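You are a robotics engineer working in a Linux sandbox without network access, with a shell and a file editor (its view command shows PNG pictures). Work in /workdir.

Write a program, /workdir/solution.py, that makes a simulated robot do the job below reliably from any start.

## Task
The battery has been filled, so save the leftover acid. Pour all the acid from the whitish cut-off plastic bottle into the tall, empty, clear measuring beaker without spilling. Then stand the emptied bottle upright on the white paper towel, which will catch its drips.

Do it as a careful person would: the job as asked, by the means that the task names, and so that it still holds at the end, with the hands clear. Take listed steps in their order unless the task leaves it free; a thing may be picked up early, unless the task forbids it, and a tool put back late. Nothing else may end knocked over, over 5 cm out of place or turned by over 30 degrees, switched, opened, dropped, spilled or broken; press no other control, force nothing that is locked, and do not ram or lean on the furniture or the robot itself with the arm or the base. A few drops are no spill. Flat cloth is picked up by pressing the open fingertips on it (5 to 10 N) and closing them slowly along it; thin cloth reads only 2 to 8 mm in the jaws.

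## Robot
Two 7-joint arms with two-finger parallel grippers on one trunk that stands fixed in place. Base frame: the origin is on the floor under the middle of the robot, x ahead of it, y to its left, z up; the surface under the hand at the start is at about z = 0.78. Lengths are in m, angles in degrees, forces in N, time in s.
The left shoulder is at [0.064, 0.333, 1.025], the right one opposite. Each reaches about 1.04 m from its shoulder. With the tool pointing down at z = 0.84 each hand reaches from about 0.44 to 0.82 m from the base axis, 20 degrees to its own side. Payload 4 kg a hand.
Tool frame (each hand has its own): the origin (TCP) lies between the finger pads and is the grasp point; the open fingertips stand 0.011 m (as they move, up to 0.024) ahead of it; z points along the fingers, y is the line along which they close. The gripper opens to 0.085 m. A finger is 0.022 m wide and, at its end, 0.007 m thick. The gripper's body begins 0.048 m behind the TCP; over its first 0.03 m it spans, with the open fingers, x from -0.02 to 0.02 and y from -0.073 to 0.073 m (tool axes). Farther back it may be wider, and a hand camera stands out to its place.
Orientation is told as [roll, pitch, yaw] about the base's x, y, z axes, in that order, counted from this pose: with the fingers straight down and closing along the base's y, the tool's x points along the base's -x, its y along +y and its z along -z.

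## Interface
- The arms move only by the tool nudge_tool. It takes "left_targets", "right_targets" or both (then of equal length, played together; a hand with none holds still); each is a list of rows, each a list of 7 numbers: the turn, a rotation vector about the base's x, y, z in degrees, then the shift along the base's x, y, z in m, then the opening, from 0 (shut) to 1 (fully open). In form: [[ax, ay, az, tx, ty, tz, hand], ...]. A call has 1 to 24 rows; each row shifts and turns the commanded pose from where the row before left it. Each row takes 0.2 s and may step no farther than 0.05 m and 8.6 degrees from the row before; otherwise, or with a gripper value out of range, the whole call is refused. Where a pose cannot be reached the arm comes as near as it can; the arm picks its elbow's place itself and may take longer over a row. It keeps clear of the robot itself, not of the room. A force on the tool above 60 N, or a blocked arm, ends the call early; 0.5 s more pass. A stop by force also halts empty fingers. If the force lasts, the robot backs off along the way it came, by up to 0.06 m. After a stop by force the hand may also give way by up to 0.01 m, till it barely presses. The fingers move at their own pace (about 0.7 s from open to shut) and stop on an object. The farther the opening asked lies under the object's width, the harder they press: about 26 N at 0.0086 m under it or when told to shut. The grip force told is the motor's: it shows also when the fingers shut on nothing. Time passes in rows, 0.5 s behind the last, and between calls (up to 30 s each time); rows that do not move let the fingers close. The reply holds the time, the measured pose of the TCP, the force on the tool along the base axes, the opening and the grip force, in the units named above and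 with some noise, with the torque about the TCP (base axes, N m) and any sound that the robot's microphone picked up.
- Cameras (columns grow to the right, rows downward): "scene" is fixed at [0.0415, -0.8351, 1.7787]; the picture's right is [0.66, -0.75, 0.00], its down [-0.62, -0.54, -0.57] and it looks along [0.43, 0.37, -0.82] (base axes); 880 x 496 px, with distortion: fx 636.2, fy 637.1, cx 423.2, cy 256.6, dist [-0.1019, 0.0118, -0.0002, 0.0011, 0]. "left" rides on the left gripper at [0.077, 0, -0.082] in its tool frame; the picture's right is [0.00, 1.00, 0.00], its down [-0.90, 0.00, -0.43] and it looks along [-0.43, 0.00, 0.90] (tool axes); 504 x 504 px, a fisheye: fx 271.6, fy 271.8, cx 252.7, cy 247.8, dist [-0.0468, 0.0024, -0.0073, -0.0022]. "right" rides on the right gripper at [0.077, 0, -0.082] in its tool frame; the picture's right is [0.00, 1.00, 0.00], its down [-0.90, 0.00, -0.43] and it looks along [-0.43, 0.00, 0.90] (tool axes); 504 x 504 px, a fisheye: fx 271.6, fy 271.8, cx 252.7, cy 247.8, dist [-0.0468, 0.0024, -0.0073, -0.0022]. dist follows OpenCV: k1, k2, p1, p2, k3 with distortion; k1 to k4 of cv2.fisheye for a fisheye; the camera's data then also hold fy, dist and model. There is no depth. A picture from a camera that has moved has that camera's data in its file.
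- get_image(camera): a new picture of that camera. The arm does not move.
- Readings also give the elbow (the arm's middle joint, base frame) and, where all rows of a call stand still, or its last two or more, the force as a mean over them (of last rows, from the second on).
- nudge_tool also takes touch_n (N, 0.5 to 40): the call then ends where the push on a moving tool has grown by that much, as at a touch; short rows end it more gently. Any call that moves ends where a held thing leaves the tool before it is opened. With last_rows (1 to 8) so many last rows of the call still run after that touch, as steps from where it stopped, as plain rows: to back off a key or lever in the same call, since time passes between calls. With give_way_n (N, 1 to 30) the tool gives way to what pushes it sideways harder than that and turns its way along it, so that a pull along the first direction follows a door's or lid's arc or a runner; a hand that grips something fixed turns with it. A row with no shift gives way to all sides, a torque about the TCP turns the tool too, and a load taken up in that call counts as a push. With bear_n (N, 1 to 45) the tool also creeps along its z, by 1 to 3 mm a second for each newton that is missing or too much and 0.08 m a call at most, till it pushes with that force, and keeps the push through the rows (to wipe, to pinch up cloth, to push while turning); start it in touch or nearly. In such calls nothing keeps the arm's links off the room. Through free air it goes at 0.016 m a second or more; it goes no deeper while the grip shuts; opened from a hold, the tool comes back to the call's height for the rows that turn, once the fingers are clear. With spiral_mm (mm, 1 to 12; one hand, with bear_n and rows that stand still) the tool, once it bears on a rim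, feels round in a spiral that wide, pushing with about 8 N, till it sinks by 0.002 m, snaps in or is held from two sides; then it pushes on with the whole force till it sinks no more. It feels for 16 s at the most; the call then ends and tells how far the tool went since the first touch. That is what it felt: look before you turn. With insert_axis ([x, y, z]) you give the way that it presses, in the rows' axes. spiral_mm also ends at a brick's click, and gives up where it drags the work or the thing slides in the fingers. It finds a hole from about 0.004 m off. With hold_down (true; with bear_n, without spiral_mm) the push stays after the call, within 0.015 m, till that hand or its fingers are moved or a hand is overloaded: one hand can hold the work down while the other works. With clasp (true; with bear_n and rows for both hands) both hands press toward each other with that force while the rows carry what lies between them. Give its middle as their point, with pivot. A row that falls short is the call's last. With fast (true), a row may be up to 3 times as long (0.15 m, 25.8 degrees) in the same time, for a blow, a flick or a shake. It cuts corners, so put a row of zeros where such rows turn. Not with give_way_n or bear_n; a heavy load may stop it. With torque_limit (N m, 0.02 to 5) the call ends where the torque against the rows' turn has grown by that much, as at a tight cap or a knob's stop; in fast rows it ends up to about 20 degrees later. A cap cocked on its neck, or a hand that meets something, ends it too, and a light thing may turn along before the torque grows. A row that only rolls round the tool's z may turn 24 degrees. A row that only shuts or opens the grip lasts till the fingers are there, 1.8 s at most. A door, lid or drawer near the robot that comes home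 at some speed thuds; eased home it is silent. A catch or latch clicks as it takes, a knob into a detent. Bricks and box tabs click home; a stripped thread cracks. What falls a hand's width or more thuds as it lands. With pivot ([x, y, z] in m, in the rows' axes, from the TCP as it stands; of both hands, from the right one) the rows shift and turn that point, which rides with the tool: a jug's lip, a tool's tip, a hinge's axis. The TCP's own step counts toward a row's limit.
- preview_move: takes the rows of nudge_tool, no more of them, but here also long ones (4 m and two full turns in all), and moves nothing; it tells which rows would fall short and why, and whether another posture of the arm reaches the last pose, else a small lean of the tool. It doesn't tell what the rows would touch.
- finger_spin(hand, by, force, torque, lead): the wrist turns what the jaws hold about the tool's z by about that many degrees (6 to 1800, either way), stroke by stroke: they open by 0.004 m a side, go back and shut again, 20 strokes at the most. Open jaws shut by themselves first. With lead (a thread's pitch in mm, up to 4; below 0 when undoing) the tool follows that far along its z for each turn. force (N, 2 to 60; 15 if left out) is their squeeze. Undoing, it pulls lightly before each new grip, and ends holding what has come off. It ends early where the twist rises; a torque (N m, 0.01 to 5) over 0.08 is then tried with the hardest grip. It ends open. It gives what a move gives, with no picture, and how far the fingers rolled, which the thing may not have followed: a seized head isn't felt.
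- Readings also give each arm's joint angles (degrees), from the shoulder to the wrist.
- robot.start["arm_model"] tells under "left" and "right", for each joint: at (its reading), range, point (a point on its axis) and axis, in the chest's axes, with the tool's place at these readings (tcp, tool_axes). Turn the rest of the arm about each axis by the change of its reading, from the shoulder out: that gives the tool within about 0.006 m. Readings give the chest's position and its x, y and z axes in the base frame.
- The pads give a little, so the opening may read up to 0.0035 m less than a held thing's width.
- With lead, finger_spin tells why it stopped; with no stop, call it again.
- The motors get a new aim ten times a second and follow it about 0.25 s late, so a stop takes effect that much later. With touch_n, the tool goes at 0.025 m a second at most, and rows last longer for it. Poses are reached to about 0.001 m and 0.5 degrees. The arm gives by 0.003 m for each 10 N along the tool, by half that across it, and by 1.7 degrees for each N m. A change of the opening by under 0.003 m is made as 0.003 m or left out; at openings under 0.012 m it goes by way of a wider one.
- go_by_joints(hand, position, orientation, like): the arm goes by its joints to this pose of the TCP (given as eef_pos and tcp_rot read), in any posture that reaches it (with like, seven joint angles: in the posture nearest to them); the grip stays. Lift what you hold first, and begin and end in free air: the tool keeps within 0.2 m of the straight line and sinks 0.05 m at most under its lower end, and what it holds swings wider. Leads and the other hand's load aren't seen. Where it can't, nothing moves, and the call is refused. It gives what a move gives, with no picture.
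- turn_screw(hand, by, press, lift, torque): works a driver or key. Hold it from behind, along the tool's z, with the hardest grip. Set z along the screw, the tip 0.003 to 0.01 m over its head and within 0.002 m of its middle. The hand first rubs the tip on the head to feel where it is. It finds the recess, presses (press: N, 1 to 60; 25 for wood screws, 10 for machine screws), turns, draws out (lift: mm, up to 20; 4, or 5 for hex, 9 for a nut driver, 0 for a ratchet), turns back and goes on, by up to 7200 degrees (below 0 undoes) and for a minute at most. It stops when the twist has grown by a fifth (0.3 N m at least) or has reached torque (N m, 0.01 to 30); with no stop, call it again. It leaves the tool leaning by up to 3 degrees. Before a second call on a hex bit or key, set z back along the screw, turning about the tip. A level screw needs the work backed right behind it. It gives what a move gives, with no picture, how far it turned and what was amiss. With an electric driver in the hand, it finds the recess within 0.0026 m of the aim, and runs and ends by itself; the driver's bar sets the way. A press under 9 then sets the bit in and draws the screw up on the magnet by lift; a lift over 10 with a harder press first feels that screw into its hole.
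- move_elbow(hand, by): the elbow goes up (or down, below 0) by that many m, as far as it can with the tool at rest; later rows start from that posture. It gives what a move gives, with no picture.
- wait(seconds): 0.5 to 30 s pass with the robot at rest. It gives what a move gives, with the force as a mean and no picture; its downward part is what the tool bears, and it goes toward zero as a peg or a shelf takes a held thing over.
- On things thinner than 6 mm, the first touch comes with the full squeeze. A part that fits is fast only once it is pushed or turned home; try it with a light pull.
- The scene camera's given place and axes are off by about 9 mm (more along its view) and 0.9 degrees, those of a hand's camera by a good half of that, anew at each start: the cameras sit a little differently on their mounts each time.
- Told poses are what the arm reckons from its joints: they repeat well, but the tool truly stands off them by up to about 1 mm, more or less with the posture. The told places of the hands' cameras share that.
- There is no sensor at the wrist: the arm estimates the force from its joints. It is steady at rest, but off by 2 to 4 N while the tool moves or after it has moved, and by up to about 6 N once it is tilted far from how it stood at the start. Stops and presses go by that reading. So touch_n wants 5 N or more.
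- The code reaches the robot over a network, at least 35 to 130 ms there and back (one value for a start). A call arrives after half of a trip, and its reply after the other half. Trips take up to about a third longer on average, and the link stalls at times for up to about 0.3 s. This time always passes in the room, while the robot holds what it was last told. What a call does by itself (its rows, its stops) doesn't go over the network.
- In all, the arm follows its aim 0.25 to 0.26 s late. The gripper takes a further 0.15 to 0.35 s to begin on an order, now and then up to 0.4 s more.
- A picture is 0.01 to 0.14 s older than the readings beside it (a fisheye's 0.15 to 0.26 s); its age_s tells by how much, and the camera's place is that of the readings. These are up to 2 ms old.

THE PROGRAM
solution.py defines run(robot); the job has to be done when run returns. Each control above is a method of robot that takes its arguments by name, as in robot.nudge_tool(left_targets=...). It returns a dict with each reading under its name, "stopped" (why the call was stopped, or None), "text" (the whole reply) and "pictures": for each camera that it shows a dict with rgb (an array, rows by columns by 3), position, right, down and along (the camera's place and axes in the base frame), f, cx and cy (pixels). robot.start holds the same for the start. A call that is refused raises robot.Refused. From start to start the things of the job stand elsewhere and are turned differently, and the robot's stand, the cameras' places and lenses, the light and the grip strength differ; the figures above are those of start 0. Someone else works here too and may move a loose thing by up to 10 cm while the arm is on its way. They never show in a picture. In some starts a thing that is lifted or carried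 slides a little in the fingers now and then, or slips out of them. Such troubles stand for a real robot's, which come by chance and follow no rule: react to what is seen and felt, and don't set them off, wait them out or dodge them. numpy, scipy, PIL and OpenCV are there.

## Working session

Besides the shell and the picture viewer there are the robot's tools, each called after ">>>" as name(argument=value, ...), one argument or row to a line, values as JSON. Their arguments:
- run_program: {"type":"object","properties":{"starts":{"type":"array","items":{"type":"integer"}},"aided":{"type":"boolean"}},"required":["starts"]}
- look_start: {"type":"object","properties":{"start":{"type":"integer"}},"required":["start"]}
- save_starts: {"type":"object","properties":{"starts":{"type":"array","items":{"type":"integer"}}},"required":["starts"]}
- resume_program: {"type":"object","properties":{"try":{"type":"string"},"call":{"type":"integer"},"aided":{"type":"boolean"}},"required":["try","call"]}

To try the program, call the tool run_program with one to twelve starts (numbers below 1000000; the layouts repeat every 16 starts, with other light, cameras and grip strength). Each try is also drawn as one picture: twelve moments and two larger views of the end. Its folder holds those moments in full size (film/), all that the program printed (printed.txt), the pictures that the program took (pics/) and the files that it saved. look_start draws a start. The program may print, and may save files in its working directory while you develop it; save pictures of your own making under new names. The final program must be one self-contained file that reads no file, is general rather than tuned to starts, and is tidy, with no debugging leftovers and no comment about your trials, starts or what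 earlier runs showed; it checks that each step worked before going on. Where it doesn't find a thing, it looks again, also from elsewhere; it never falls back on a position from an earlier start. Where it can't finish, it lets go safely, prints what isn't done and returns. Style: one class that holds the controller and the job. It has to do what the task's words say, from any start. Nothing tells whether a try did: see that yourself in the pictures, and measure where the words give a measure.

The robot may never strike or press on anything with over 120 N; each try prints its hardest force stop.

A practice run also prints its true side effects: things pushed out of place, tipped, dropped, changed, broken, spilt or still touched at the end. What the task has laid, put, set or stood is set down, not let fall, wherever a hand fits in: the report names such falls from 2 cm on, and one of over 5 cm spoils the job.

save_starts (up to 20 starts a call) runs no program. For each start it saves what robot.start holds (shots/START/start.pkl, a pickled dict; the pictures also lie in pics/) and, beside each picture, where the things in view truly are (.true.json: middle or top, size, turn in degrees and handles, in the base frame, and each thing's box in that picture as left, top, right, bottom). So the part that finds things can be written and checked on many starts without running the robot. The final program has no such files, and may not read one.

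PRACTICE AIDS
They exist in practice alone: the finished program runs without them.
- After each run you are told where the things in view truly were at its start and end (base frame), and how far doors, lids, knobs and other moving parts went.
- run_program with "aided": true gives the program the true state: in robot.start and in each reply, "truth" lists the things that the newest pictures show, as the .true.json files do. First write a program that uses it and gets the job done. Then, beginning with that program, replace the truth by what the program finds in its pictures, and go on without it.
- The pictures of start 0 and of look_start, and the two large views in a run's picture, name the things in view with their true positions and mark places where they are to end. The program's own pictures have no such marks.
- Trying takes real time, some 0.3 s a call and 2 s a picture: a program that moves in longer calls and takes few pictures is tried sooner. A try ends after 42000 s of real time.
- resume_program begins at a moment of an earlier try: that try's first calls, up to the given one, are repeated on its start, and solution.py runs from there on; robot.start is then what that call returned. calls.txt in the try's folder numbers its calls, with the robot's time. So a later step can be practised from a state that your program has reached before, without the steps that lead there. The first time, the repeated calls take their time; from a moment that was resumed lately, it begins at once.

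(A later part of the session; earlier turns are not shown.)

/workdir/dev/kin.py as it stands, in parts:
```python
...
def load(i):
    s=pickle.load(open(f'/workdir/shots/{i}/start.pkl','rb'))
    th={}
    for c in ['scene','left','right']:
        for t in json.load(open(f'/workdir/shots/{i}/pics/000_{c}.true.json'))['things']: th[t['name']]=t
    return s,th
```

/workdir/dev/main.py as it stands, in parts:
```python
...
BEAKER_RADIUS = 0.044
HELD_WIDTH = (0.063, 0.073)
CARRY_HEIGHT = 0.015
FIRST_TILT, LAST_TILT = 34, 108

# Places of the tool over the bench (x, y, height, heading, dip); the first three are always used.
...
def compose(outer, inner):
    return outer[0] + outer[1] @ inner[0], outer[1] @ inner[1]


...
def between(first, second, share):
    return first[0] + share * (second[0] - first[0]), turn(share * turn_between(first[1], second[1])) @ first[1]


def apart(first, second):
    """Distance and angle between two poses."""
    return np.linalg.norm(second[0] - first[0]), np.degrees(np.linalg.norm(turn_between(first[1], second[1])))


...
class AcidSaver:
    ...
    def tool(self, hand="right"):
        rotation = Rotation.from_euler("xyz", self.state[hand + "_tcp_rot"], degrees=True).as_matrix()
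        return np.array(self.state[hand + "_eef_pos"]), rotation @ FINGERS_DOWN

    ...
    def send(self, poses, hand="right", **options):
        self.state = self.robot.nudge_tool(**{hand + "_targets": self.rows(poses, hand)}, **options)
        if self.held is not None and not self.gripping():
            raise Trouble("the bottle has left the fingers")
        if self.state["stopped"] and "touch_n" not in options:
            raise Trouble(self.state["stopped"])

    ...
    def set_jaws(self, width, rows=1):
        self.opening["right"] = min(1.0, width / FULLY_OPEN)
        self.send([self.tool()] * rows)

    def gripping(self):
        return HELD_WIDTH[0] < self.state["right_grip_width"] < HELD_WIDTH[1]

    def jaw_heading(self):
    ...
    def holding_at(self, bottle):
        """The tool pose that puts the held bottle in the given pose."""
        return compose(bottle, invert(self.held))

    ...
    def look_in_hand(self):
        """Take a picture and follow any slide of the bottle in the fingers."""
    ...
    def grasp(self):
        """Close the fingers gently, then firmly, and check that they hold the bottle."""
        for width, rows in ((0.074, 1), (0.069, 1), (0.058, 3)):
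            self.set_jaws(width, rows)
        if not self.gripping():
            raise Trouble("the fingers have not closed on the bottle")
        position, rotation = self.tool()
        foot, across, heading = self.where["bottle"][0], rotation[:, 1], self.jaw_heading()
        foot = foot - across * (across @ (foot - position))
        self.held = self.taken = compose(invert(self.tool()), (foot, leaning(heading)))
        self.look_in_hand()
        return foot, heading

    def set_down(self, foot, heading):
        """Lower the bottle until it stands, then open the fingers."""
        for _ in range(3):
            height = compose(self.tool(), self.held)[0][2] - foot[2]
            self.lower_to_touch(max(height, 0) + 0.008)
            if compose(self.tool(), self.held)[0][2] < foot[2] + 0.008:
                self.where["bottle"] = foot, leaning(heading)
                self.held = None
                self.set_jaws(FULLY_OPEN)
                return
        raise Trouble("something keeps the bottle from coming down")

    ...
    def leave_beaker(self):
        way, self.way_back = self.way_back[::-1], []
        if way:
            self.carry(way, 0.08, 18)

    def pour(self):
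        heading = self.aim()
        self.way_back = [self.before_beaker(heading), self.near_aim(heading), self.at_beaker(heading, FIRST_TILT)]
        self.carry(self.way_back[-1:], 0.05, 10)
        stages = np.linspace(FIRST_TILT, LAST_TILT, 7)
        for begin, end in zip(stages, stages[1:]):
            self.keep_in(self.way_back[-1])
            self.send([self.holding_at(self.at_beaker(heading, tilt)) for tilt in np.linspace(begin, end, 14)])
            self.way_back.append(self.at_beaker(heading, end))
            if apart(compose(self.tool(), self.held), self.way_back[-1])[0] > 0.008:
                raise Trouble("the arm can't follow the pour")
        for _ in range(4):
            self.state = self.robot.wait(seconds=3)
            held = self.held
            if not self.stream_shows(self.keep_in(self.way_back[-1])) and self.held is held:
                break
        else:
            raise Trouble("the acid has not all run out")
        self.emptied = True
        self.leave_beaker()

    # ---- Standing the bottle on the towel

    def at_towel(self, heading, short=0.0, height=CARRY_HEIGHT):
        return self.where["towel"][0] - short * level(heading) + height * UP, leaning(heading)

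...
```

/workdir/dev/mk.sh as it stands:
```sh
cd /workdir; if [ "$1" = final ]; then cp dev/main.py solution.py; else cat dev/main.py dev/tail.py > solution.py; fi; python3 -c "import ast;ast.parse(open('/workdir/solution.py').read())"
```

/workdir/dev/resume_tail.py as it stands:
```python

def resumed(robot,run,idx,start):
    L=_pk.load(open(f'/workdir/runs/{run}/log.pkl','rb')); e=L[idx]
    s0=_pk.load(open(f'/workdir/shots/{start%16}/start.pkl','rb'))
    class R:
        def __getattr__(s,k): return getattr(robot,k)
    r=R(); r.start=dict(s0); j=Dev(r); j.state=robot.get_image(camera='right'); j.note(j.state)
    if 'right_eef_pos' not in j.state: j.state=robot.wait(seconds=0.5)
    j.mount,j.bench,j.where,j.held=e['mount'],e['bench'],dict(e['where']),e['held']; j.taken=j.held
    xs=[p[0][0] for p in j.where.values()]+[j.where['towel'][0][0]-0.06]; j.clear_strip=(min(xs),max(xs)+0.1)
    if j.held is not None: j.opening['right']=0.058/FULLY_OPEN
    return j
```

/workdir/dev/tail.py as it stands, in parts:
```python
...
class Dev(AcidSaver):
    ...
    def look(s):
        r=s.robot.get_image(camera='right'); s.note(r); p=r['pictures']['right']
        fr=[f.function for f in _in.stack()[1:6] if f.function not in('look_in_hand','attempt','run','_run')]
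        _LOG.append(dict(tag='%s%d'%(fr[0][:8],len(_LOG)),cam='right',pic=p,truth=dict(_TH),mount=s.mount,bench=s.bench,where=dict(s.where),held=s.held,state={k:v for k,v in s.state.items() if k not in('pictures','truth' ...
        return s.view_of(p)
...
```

View /workdir/runs/012_start21/film.png

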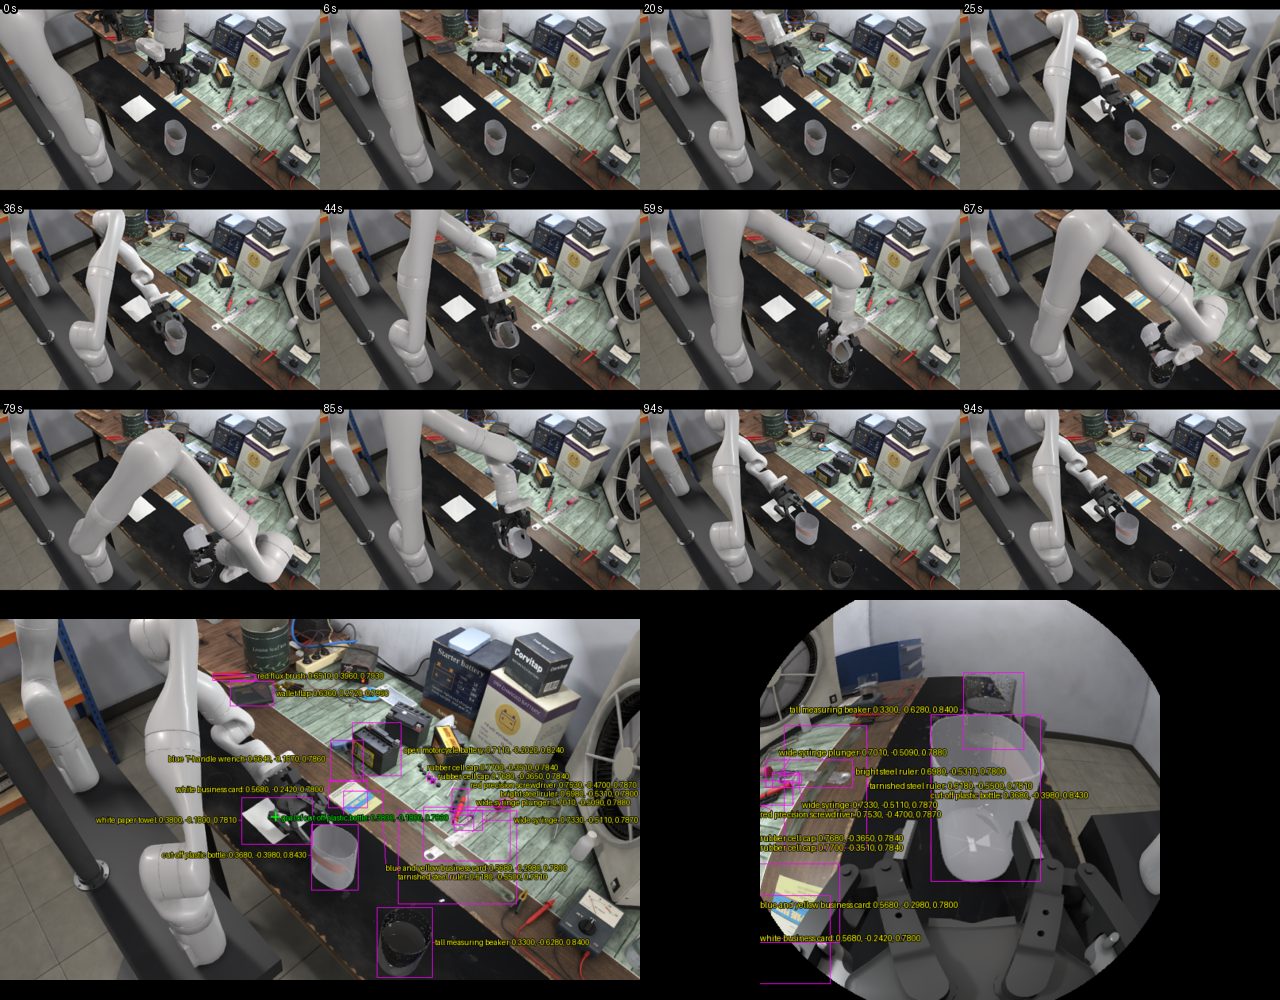

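```bash
cd /workdir; ls -la runs/*/log.pkl; cat runs/012_start21/calls.txt | tail -8; du -sh runs shots pics
```

```text
-rw-r--r-- 1 agent agent  2839874 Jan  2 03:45 runs/004_start0/log.pkl
-rw-r--r-- 1 agent agent  2840199 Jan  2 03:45 runs/004_start1/log.pkl
-rw-r--r-- 1 agent agent  2839578 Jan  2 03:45 runs/004_start13/log.pkl
-rw-r--r-- 1 agent agent  2840483 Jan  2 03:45 runs/004_start7/log.pkl
-rw-r--r-- 1 agent agent 26474173 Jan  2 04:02 runs/005_start13/log.pkl
-rw-r--r-- 1 agent agent 30315184 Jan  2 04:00 runs/005_start7/log.pkl
-rw-r--r-- 1 agent agent 20662561 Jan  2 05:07 runs/007_start0/log.pkl
-rw-r--r-- 1 agent agent 31377713 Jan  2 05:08 runs/007_start9/log.pkl
-rw-r--r-- 1 agent agent 20663560 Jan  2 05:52 runs/008_start18/log.pkl
-rw-r--r-- 1 agent agent 16837301 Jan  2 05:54 runs/008_start20/log.pkl
-rw-r--r-- 1 agent agent 16836825 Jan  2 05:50 runs/008_start22/log.pkl
-rw-r--r-- 1 agent agent 25255698 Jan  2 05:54 runs/008_start27/log.pkl
-rw-r--r-- 1 agent agent 16836854 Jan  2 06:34 runs/010_start19/log.pkl
-rw-r--r-- 1 agent agent 16837302 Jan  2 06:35 runs/010_start21/log.pkl
-rw-r--r-- 1 agent agent 20663567 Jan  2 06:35 runs/010_start23/log.pkl
-rw-r--r-- 1 agent agent 16837022 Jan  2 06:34 runs/010_start24/log.pkl
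-rw-r--r-- 1 agent agent 37499910 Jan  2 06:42 runs/010_start26/log.pkl
-rw-r--r-- 1 agent agent 16836925 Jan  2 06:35 runs/010_start28/log.pkl
-rw-r--r-- 1 agent agent 16836921 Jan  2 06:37 runs/010_start29/log.pkl
-rw-r--r-- 1 agent agent 20663971 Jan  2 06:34 runs/010_start30/log.pkl
-rw-r--r-- 1 agent agent 20663703 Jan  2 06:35 runs/010_start31/log.pkl
-rw-r--r-- 1 agent agent 19132624 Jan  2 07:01 runs/011_start17/log.pkl
-rw-r--r-- 1 agent agent 38261282 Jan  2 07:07 runs/011_start21/log.pkl
-rw-r--r-- 1 agent agent 23724463 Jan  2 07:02 runs/011_start26/log.pkl
47 89.5 s nudge_tool
48 89.8 s preview_move
49 89.9 s get_image
50 91.0 s wait
51 91.1 s get_image
52 93.6 s nudge_tool
53 93.6 s get_image
54 93.7 s get_image
484M	runs
66M	shots
41M	pics
```

```bash
cd /workdir/dev; cat > exp1.py <<'EOF'

def bt(robot):
    r=robot.get_image(camera='right'); return [ (t['centre'],t.get('yaw'),t.get('size')) for t in r.get('truth') or [] if 'bottle' in t['name']]
def run(robot):
    j=resumed(robot,'011_start21',18,21); j.emptied=True
    j.look_in_hand()
    a=compose(j.tool(),j.held); b=j.at_towel(-70); n=int(apart(a,b)[0]/0.012)
    for i in range(1,15):
        try: j.send([j.holding_at(between(a,b,i/n))])
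        except Trouble as t: print('TROUBLE',t); j.held and None
        s=j.state; print(s['time_s'],s['right_eef_pos'],s['right_grip_width'],s['right_finger_force'],s['right_contact_force'],s['stopped'],bt(robot))
        if not j.gripping(): break
EOF
cat main.py tail.py resume_tail.py exp1.py > ../solution.py
```

```text
(no output)
```

>>> resume_program(
  try="011_start21",
  call=48,
  aided=true,
)

```text
start 21: the program ran to its end; ended at 104 s after 31 calls; force stops 0; side effects: acid jug is still touched; picture: runs/013_start21/film.png
truly, at the start (base frame, m): cut-off plastic bottle middle [0.362, -0.454, 0.843], turned 74.0 degrees; tall measuring beaker middle [0.33, -0.628, 0.84], turned -21.0 degrees; white paper towel middle [0.38, -0.18, 0.781], its own corners [[0.318, -0.115, 0.783], [0.318, -0.245, 0.784], [0.442, -0.245, 0.78], [0.442, -0.116, 0.782]], 100% lying open
truly, at the end (base frame, m): cut-off plastic bottle middle [0.376, -0.279, 0.92], turned 96.0 degrees; tall measuring beaker middle [0.33, -0.628, 0.84], turned -21.0 degrees; white paper towel middle [0.38, -0.18, 0.781], its own corners [[0.318, -0.115, 0.783], [0.318, -0.245, 0.784], [0.442, -0.245, 0.78], [0.442, -0.116, 0.782]], 100% lying open; blue and yellow business card middle [0.568, -0.298, 0.78], turned 1.0 degrees; white business card middle [0.568, -0.242, 0.78], turned 1.0 degrees; open motorcycle battery middle [0.711, -0.202, 0.824], turned -91.0 degrees; blue T-handle wrench middle [0.664, -0.167, 0.786], turned -114.0 degrees; tarnished steel ruler middle [0.618, -0.55, 0.781], turned -91.0 degrees; red flux brush middle [0.651, 0.396, 0.793], turned -37.0 degrees; wallet flap middle [0.636, 0.272, 0.795], turned to -0.0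 degrees (shut 0.0, open 178.0); red flux brush middle [0.66, 0.423, 0.793], turned -36.0 degrees; wide syringe plunger middle [0.701, -0.509, 0.788], slid to -0.0 (shut 0.0, open 0.042); black wallet middle [0.636, 0.272, 0.788], turned -115.0 degrees; rubber cell cap middle [0.77, -0.351, 0.784], turned -90.0 degrees; rubber cell cap middle [0.768, -0.365, 0.784], turned -90.0 degrees; rubber cell cap middle [0.775, -0.331, 0.784], turned -90.0 degrees
truly, parts that move: wallet flap turns from 0 (shut) to 178 (open) degrees: -0 at the start, -0 to -0 on the way, -0 at the end; voltmeter clip jaw turns from 0 (shut) to 27 (open) degrees: -0 at the start, -0 to -0 on the way, -0 at the end; wide syringe plunger slides from 0 (shut) to 42 (open) mm: -0 at the start, -0 to -0 on the way, -0 at the end; tweezers arm turns from 0 (shut) to 5 (open) degrees: -0 at the start, -0 to -0 on the way, -0 at the end
92.2 [0.3799, -0.4385, 0.8732] 0.0684 18.6 [-0.8, -1.3, -0.2] None [([0.377, -0.449, 0.858], 76.0, [0.098, 0.072, 0.125])]
93.0 [0.3796, -0.4251, 0.8727] 0.0684 19.0 [-0.9, -1.5, -1.0] None [([0.377, -0.436, 0.858], 78.0, [0.098, 0.072, 0.125])]
93.9 [0.3787, -0.4133, 0.8734] 0.0684 19.1 [-0.7, -1.9, -0.7] None [([0.377, -0.424, 0.858], 79.0, [0.098, 0.072, 0.125])]
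94.7 [0.38, -0.4012, 0.8731] 0.0684 19.0 [0.3, -1.6, -1.5] None [([0.378, -0.412, 0.858], 80.0, [0.098, 0.072, 0.125])]
95.6 [0.3785, -0.3893, 0.8728] 0.0699 15.8 [-0.6, -1.2, -0.4] None [([0.377, -0.401, 0.865], 82.0, [0.098, 0.072, 0.125])]
97.0 [0.3784, -0.3761, 0.8739] 0.0659 19.7 [-1.7, -1.1, -1.0] None [([0.378, -0.377, 0.921], 83.0, [0.098, 0.072, 0.125])]
97.8 [0.3779, -0.3642, 0.8733] 0.0659 19.5 [-0.8, -0.8, -1.0] None [([0.378, -0.365, 0.92], 85.0, [0.098, 0.072, 0.125])]
98.7 [0.3787, -0.3523, 0.8731] 0.0659 19.9 [-1.1, -1.0, -2.4] None [([0.378, -0.353, 0.92], 86.0, [0.098, 0.072, 0.125])]
99.5 [0.3773, -0.3397, 0.8733] 0.0659 19.5 [-0.6, -1.5, -1.4] None [([0.377, -0.341, 0.92], 88.0, [0.098, 0.072, 0.125])]
100.4 [0.3775, -0.3264, 0.8732] 0.0659 19.9 [-0.5, -1.2, -0.3] None [([0.377, -0.328, 0.919], 90.0, [0.098, 0.072, 0.125])]
101.3 [0.3775, -0.3158, 0.8729] 0.0659 20.3 [-1.0, -0.4, -0.6] None [([0.378, -0.317, 0.92], 91.0, [0.098, 0.072, 0.125])]
102.1 [0.3768, -0.303, 0.8733] 0.0659 19.7 [0.3, -0.3, -1.2] None [([0.377, -0.304, 0.92], 93.0, [0.098, 0.072, 0.125])]
103.0 [0.3763, -0.2904, 0.8733] 0.0659 20.0 [0.7, -1.2, -1.9] None [([0.376, -0.291, 0.92], 95.0, [0.098, 0.072, 0.125])]
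103.8 [0.3766, -0.2782, 0.8732] 0.0659 19.3 [0.5, -0.9, -1.6] None [([0.376, -0.279, 0.92], 96.0, [0.098, 0.072, 0.125])]
```

```bash
cd /workdir/dev; cat > exp1.py <<'EOF'

GRIP=0.066
def bt(robot):
    r=robot.get_image(camera='right'); return [ (t['centre'],t.get('yaw')) for t in r.get('truth') or [] if 'bottle' in t['name']]
def run(robot):
    j=resumed(robot,'011_start21',18,21); j.emptied=True
    j.look_in_hand(); j.set_jaws(GRIP,2)
    a=compose(j.tool(),j.held); b=j.at_towel(-70); n=int(apart(a,b)[0]/0.012)
    for i in range(1,11):
        try: j.send([j.holding_at(between(a,b,i/n))])
        except Trouble as t: print('TROUBLE',t)
        s=j.state; print(s['time_s'],s['right_eef_pos'],s['right_grip_width'],s['right_finger_force'],s['right_contact_force'],s['stopped'],bt(robot))
        if not j.gripping(): break
EOF
cat main.py tail.py resume_tail.py exp1.py > ../solution.py
```

```text
(no output)
```

>>> resume_program(
  try="011_start21",
  call=48,
  aided=true,
)

```text
start 21: the program ran to its end; ended at 102 s after 24 calls; force stops 0; side effects: acid jug is still touched; picture: runs/014_start21/film.png
truly, at the start (base frame, m): cut-off plastic bottle middle [0.362, -0.454, 0.843], turned 74.0 degrees; tall measuring beaker middle [0.33, -0.628, 0.84], turned -21.0 degrees; white paper towel middle [0.38, -0.18, 0.781], its own corners [[0.318, -0.115, 0.783], [0.318, -0.245, 0.784], [0.442, -0.245, 0.78], [0.442, -0.116, 0.782]], 100% lying open
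truly, at the end (base frame, m): cut-off plastic bottle middle [0.377, -0.338, 0.858], turned 90.0 degrees; tall measuring beaker middle [0.33, -0.628, 0.84], turned -21.0 degrees; white paper towel middle [0.38, -0.18, 0.781], its own corners [[0.318, -0.115, 0.783], [0.318, -0.245, 0.784], [0.442, -0.245, 0.78], [0.442, -0.116, 0.782]], 100% lying open; blue and yellow business card middle [0.568, -0.298, 0.78], turned 1.0 degrees; white business card middle [0.568, -0.242, 0.78], turned 1.0 degrees; tarnished steel ruler middle [0.618, -0.55, 0.781], turned -91.0 degrees; open motorcycle battery middle [0.711, -0.202, 0.824], turned -91.0 degrees; wide syringe plunger middle [0.701, -0.509, 0.788], slid to -0.0 (shut 0.0, open 0.042); blue T-handle wrench middle [0.664, -0.167, 0.786], turned -114.0 degrees; bright steel ruler middle [0.698, -0.531, 0.78], turned 172.0 degrees; wide syringe middle [0.733, -0.511, 0.787], turned -4.0 degrees; red flux brush middle [0.651, 0.396, 0.793], turned -37.0 degrees; red precision screwdriver middle [0.753, -0.47, 0.787], turned -158.0 degrees; wallet flap middle [0.636, 0.272, 0.795], turned to -0.0 degrees (shut 0.0, open 178.0); rubber cell cap middle [0.768, -0.365, 0.784], turned -90.0 degrees; rubber cell cap middle [0.77, -0.351, 0.784], turned -90.0 degrees
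truly, parts that move: wide syringe plunger slides from 0 (shut) to 42 (open) mm: -0 at the start, -0 to -0 on the way, -0 at the end; voltmeter clip jaw turns from 0 (shut) to 27 (open) degrees: -0 at the start, -0 to -0 on the way, -0 at the end; tweezers arm turns from 0 (shut) to 5 (open) degrees: -0 at the start, -0 to -0 on the way, -0 at the end; wallet flap turns from 0 (shut) to 178 (open) degrees: -0 at the start, -0 to -0 on the way, -0 at the end
93.6 [0.3796, -0.4386, 0.873] 0.0695 5.8 [-0.1, -1.4, 0.2] None [([0.377, -0.449, 0.858], 76.0)]
94.7 [0.3799, -0.4252, 0.8732] 0.0695 5.8 [0.1, -1.6, 0.7] None [([0.377, -0.436, 0.858], 77.0)]
95.5 [0.3788, -0.4138, 0.8734] 0.0695 5.4 [-1.0, -0.8, 0.9] None [([0.377, -0.424, 0.858], 79.0)]
96.4 [0.3796, -0.4004, 0.8728] 0.0695 5.2 [-2.1, -0.6, -1.0] None [([0.378, -0.411, 0.858], 81.0)]
97.2 [0.3785, -0.389, 0.8726] 0.0695 5.5 [-2.0, -1.5, -0.7] None [([0.377, -0.4, 0.858], 82.0)]
98.3 [0.3787, -0.3773, 0.8735] 0.0695 6.1 [-1.4, -0.5, -0.4] None [([0.377, -0.388, 0.859], 84.0)]
99.1 [0.379, -0.3634, 0.8734] 0.0695 5.4 [-1.4, -1.2, -1.0] None [([0.378, -0.374, 0.858], 85.0)]
100.0 [0.3772, -0.3521, 0.8728] 0.0695 6.1 [-1.6, -0.9, -0.2] None [([0.377, -0.363, 0.858], 87.0)]
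100.8 [0.3781, -0.3394, 0.873] 0.0695 5.4 [0.1, -1.8, 0.1] None [([0.378, -0.35, 0.859], 89.0)]
101.7 [0.3769, -0.3278, 0.8733] 0.0695 5.7 [0.1, -2.5, -1.0] None [([0.377, -0.338, 0.858], 90.0)]
```

```bash
cd /workdir/dev; python3 - <<'EOF'
import pickle,glob,numpy as np
for f in sorted(glob.glob('/workdir/runs/0*/log.pkl'))[4:]:
    L=pickle.load(open(f,'rb'))
    W=[(e['state']['right_grip_width'],e['state']['right_finger_force']) for e in L if 'state' in e and e['state']['right_grip_width']<0.075]
    print(f.split('/')[3],' '.join('%.1f/%.0f'%(w*1e3,F) for w,F in W[:3]+W[-3:]))
EOF
```

```text
005_start13 68.0/18 68.0/18 68.0/18 68.0/17 68.0/17 68.0/17
005_start7 67.9/24 67.9/24 67.6/19 67.6/18 67.6/18 67.6/18
007_start0 68.0/13 68.0/12 68.0/12 68.0/12 68.4/11 68.4/12
007_start9 68.8/25 68.4/25 68.0/23 68.0/19 67.7/18 67.7/17
008_start18 68.9/28 68.3/26 68.0/26 68.0/24 68.0/24 68.0/24
008_start20 68.9/17 68.9/16 68.9/17 68.4/16 68.4/14 68.4/14
008_start22 68.8/11 68.4/11 68.4/11 68.4/11 68.4/11 68.4/11
008_start27 68.8/24 68.4/25 68.4/18 68.0/16 68.0/16 68.0/16
010_start19 67.5/18 67.5/18 67.5/18 68.0/15 68.0/14 68.0/14
010_start21 68.4/11 68.4/11 68.4/12 68.4/11 68.4/11 68.4/10
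010_start23 68.3/23 68.7/17 67.7/16 68.0/16 68.0/15 68.0/15
010_start24 68.1/25 68.1/25 68.1/25 68.1/22 68.1/22 68.1/23
010_start26 68.6/20 68.6/19 68.3/13 68.6/13 68.6/12 68.6/13
010_start28 67.7/20 67.7/20 67.7/21 67.7/19 67.7/19 67.7/18
010_start29 67.7/23 67.7/22 67.7/22 67.7/21 67.7/20 67.7/21
010_start30 68.6/29 68.6/23 67.9/23 67.9/21 67.9/20 67.9/21
010_start31 68.0/24 68.0/23 67.2/22 67.2/21 67.2/21 67.2/21
011_start17 66.7/34 66.7/34 66.7/34 66.0/36 66.0/36 66.0/36
011_start21 68.0/20 68.4/20 68.4/20 68.4/19 68.4/19 68.4/19
011_start26 69.0/21 69.0/20 68.3/16 67.5/19 67.5/19 67.5/19
```

```bash
cd /workdir/dev; cp main.py main_v3.py; python3 - <<'EOF'
s=open('main.py').read()
s=s.replace('''HELD_WIDTH = (0.063, 0.073)
''','''HELD_WIDTH = (0.063, 0.073)
# The full bottle is held firmly. The empty one is so light that a firm grip could squeeze it up and out.
FIRM_GRIP, GENTLE_GRIP = 0.058, 0.066
''')
s=s.replace('''        return HELD_WIDTH[0] < self.state["right_grip_width"] < HELD_WIDTH[1]
''','''        width, force = self.state["right_grip_width"], self.state["right_finger_force"]
        return HELD_WIDTH[0] < width < HELD_WIDTH[1] and force > 1.5
''')
s=s.replace('''        """Close the fingers gently, then firmly, and check that they hold the bottle."""
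        for width, rows in ((0.074, 1), (0.069, 1), (0.058, 3)):
''','''        """Close the fingers in steps and check that they hold the bottle."""
        for width, rows in ((0.074, 1), (0.07, 1), (GENTLE_GRIP if self.emptied else FIRM_GRIP, 3)):
''')
s=s.replace('''        self.emptied = True
        self.leave_beaker()
''','''        self.emptied = True
        self.set_jaws(GENTLE_GRIP)
        self.leave_beaker()
''')
open('main.py','w').write(s)
t=open('tail.py').read()
t=t.replace('''    def set_down(s''','''    def set_jaws(s,w,rows=1):
        super().set_jaws(w,rows)
        if w<0.068: print('grip %.1f/%.1fN'%(s.state['right_grip_width']*1e3,s.state['right_finger_force']),end=' ')
    def set_down(s''')
t=t.replace("pic=p,truth","pic={**p,'rgb':np.asarray(p['rgb'],np.uint8)},truth")
open('tail.py','w').write(t)
EOF
diff main.py main_v3.py; sh mk.sh
```

```text
33,34d32
< # The full bottle is held firmly. The empty one is so light that a firm grip could squeeze it up and out.
< FIRM_GRIP, GENTLE_GRIP = 0.058, 0.066
309,310c307
<         width, force = self.state["right_grip_width"], self.state["right_finger_force"]
<         return HELD_WIDTH[0] < width < HELD_WIDTH[1] and force > 1.5
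---
>         return HELD_WIDTH[0] < self.state["right_grip_width"] < HELD_WIDTH[1]
645,646c642,643
<         """Close the fingers in steps and check that they hold the bottle."""
<         for width, rows in ((0.074, 1), (0.07, 1), (GENTLE_GRIP if self.emptied else FIRM_GRIP, 3)):
---
>         """Close the fingers gently, then firmly, and check that they hold the bottle."""
>         for width, rows in ((0.074, 1), (0.069, 1), (0.058, 3)):
800d796
<         self.set_jaws(GENTLE_GRIP)
```

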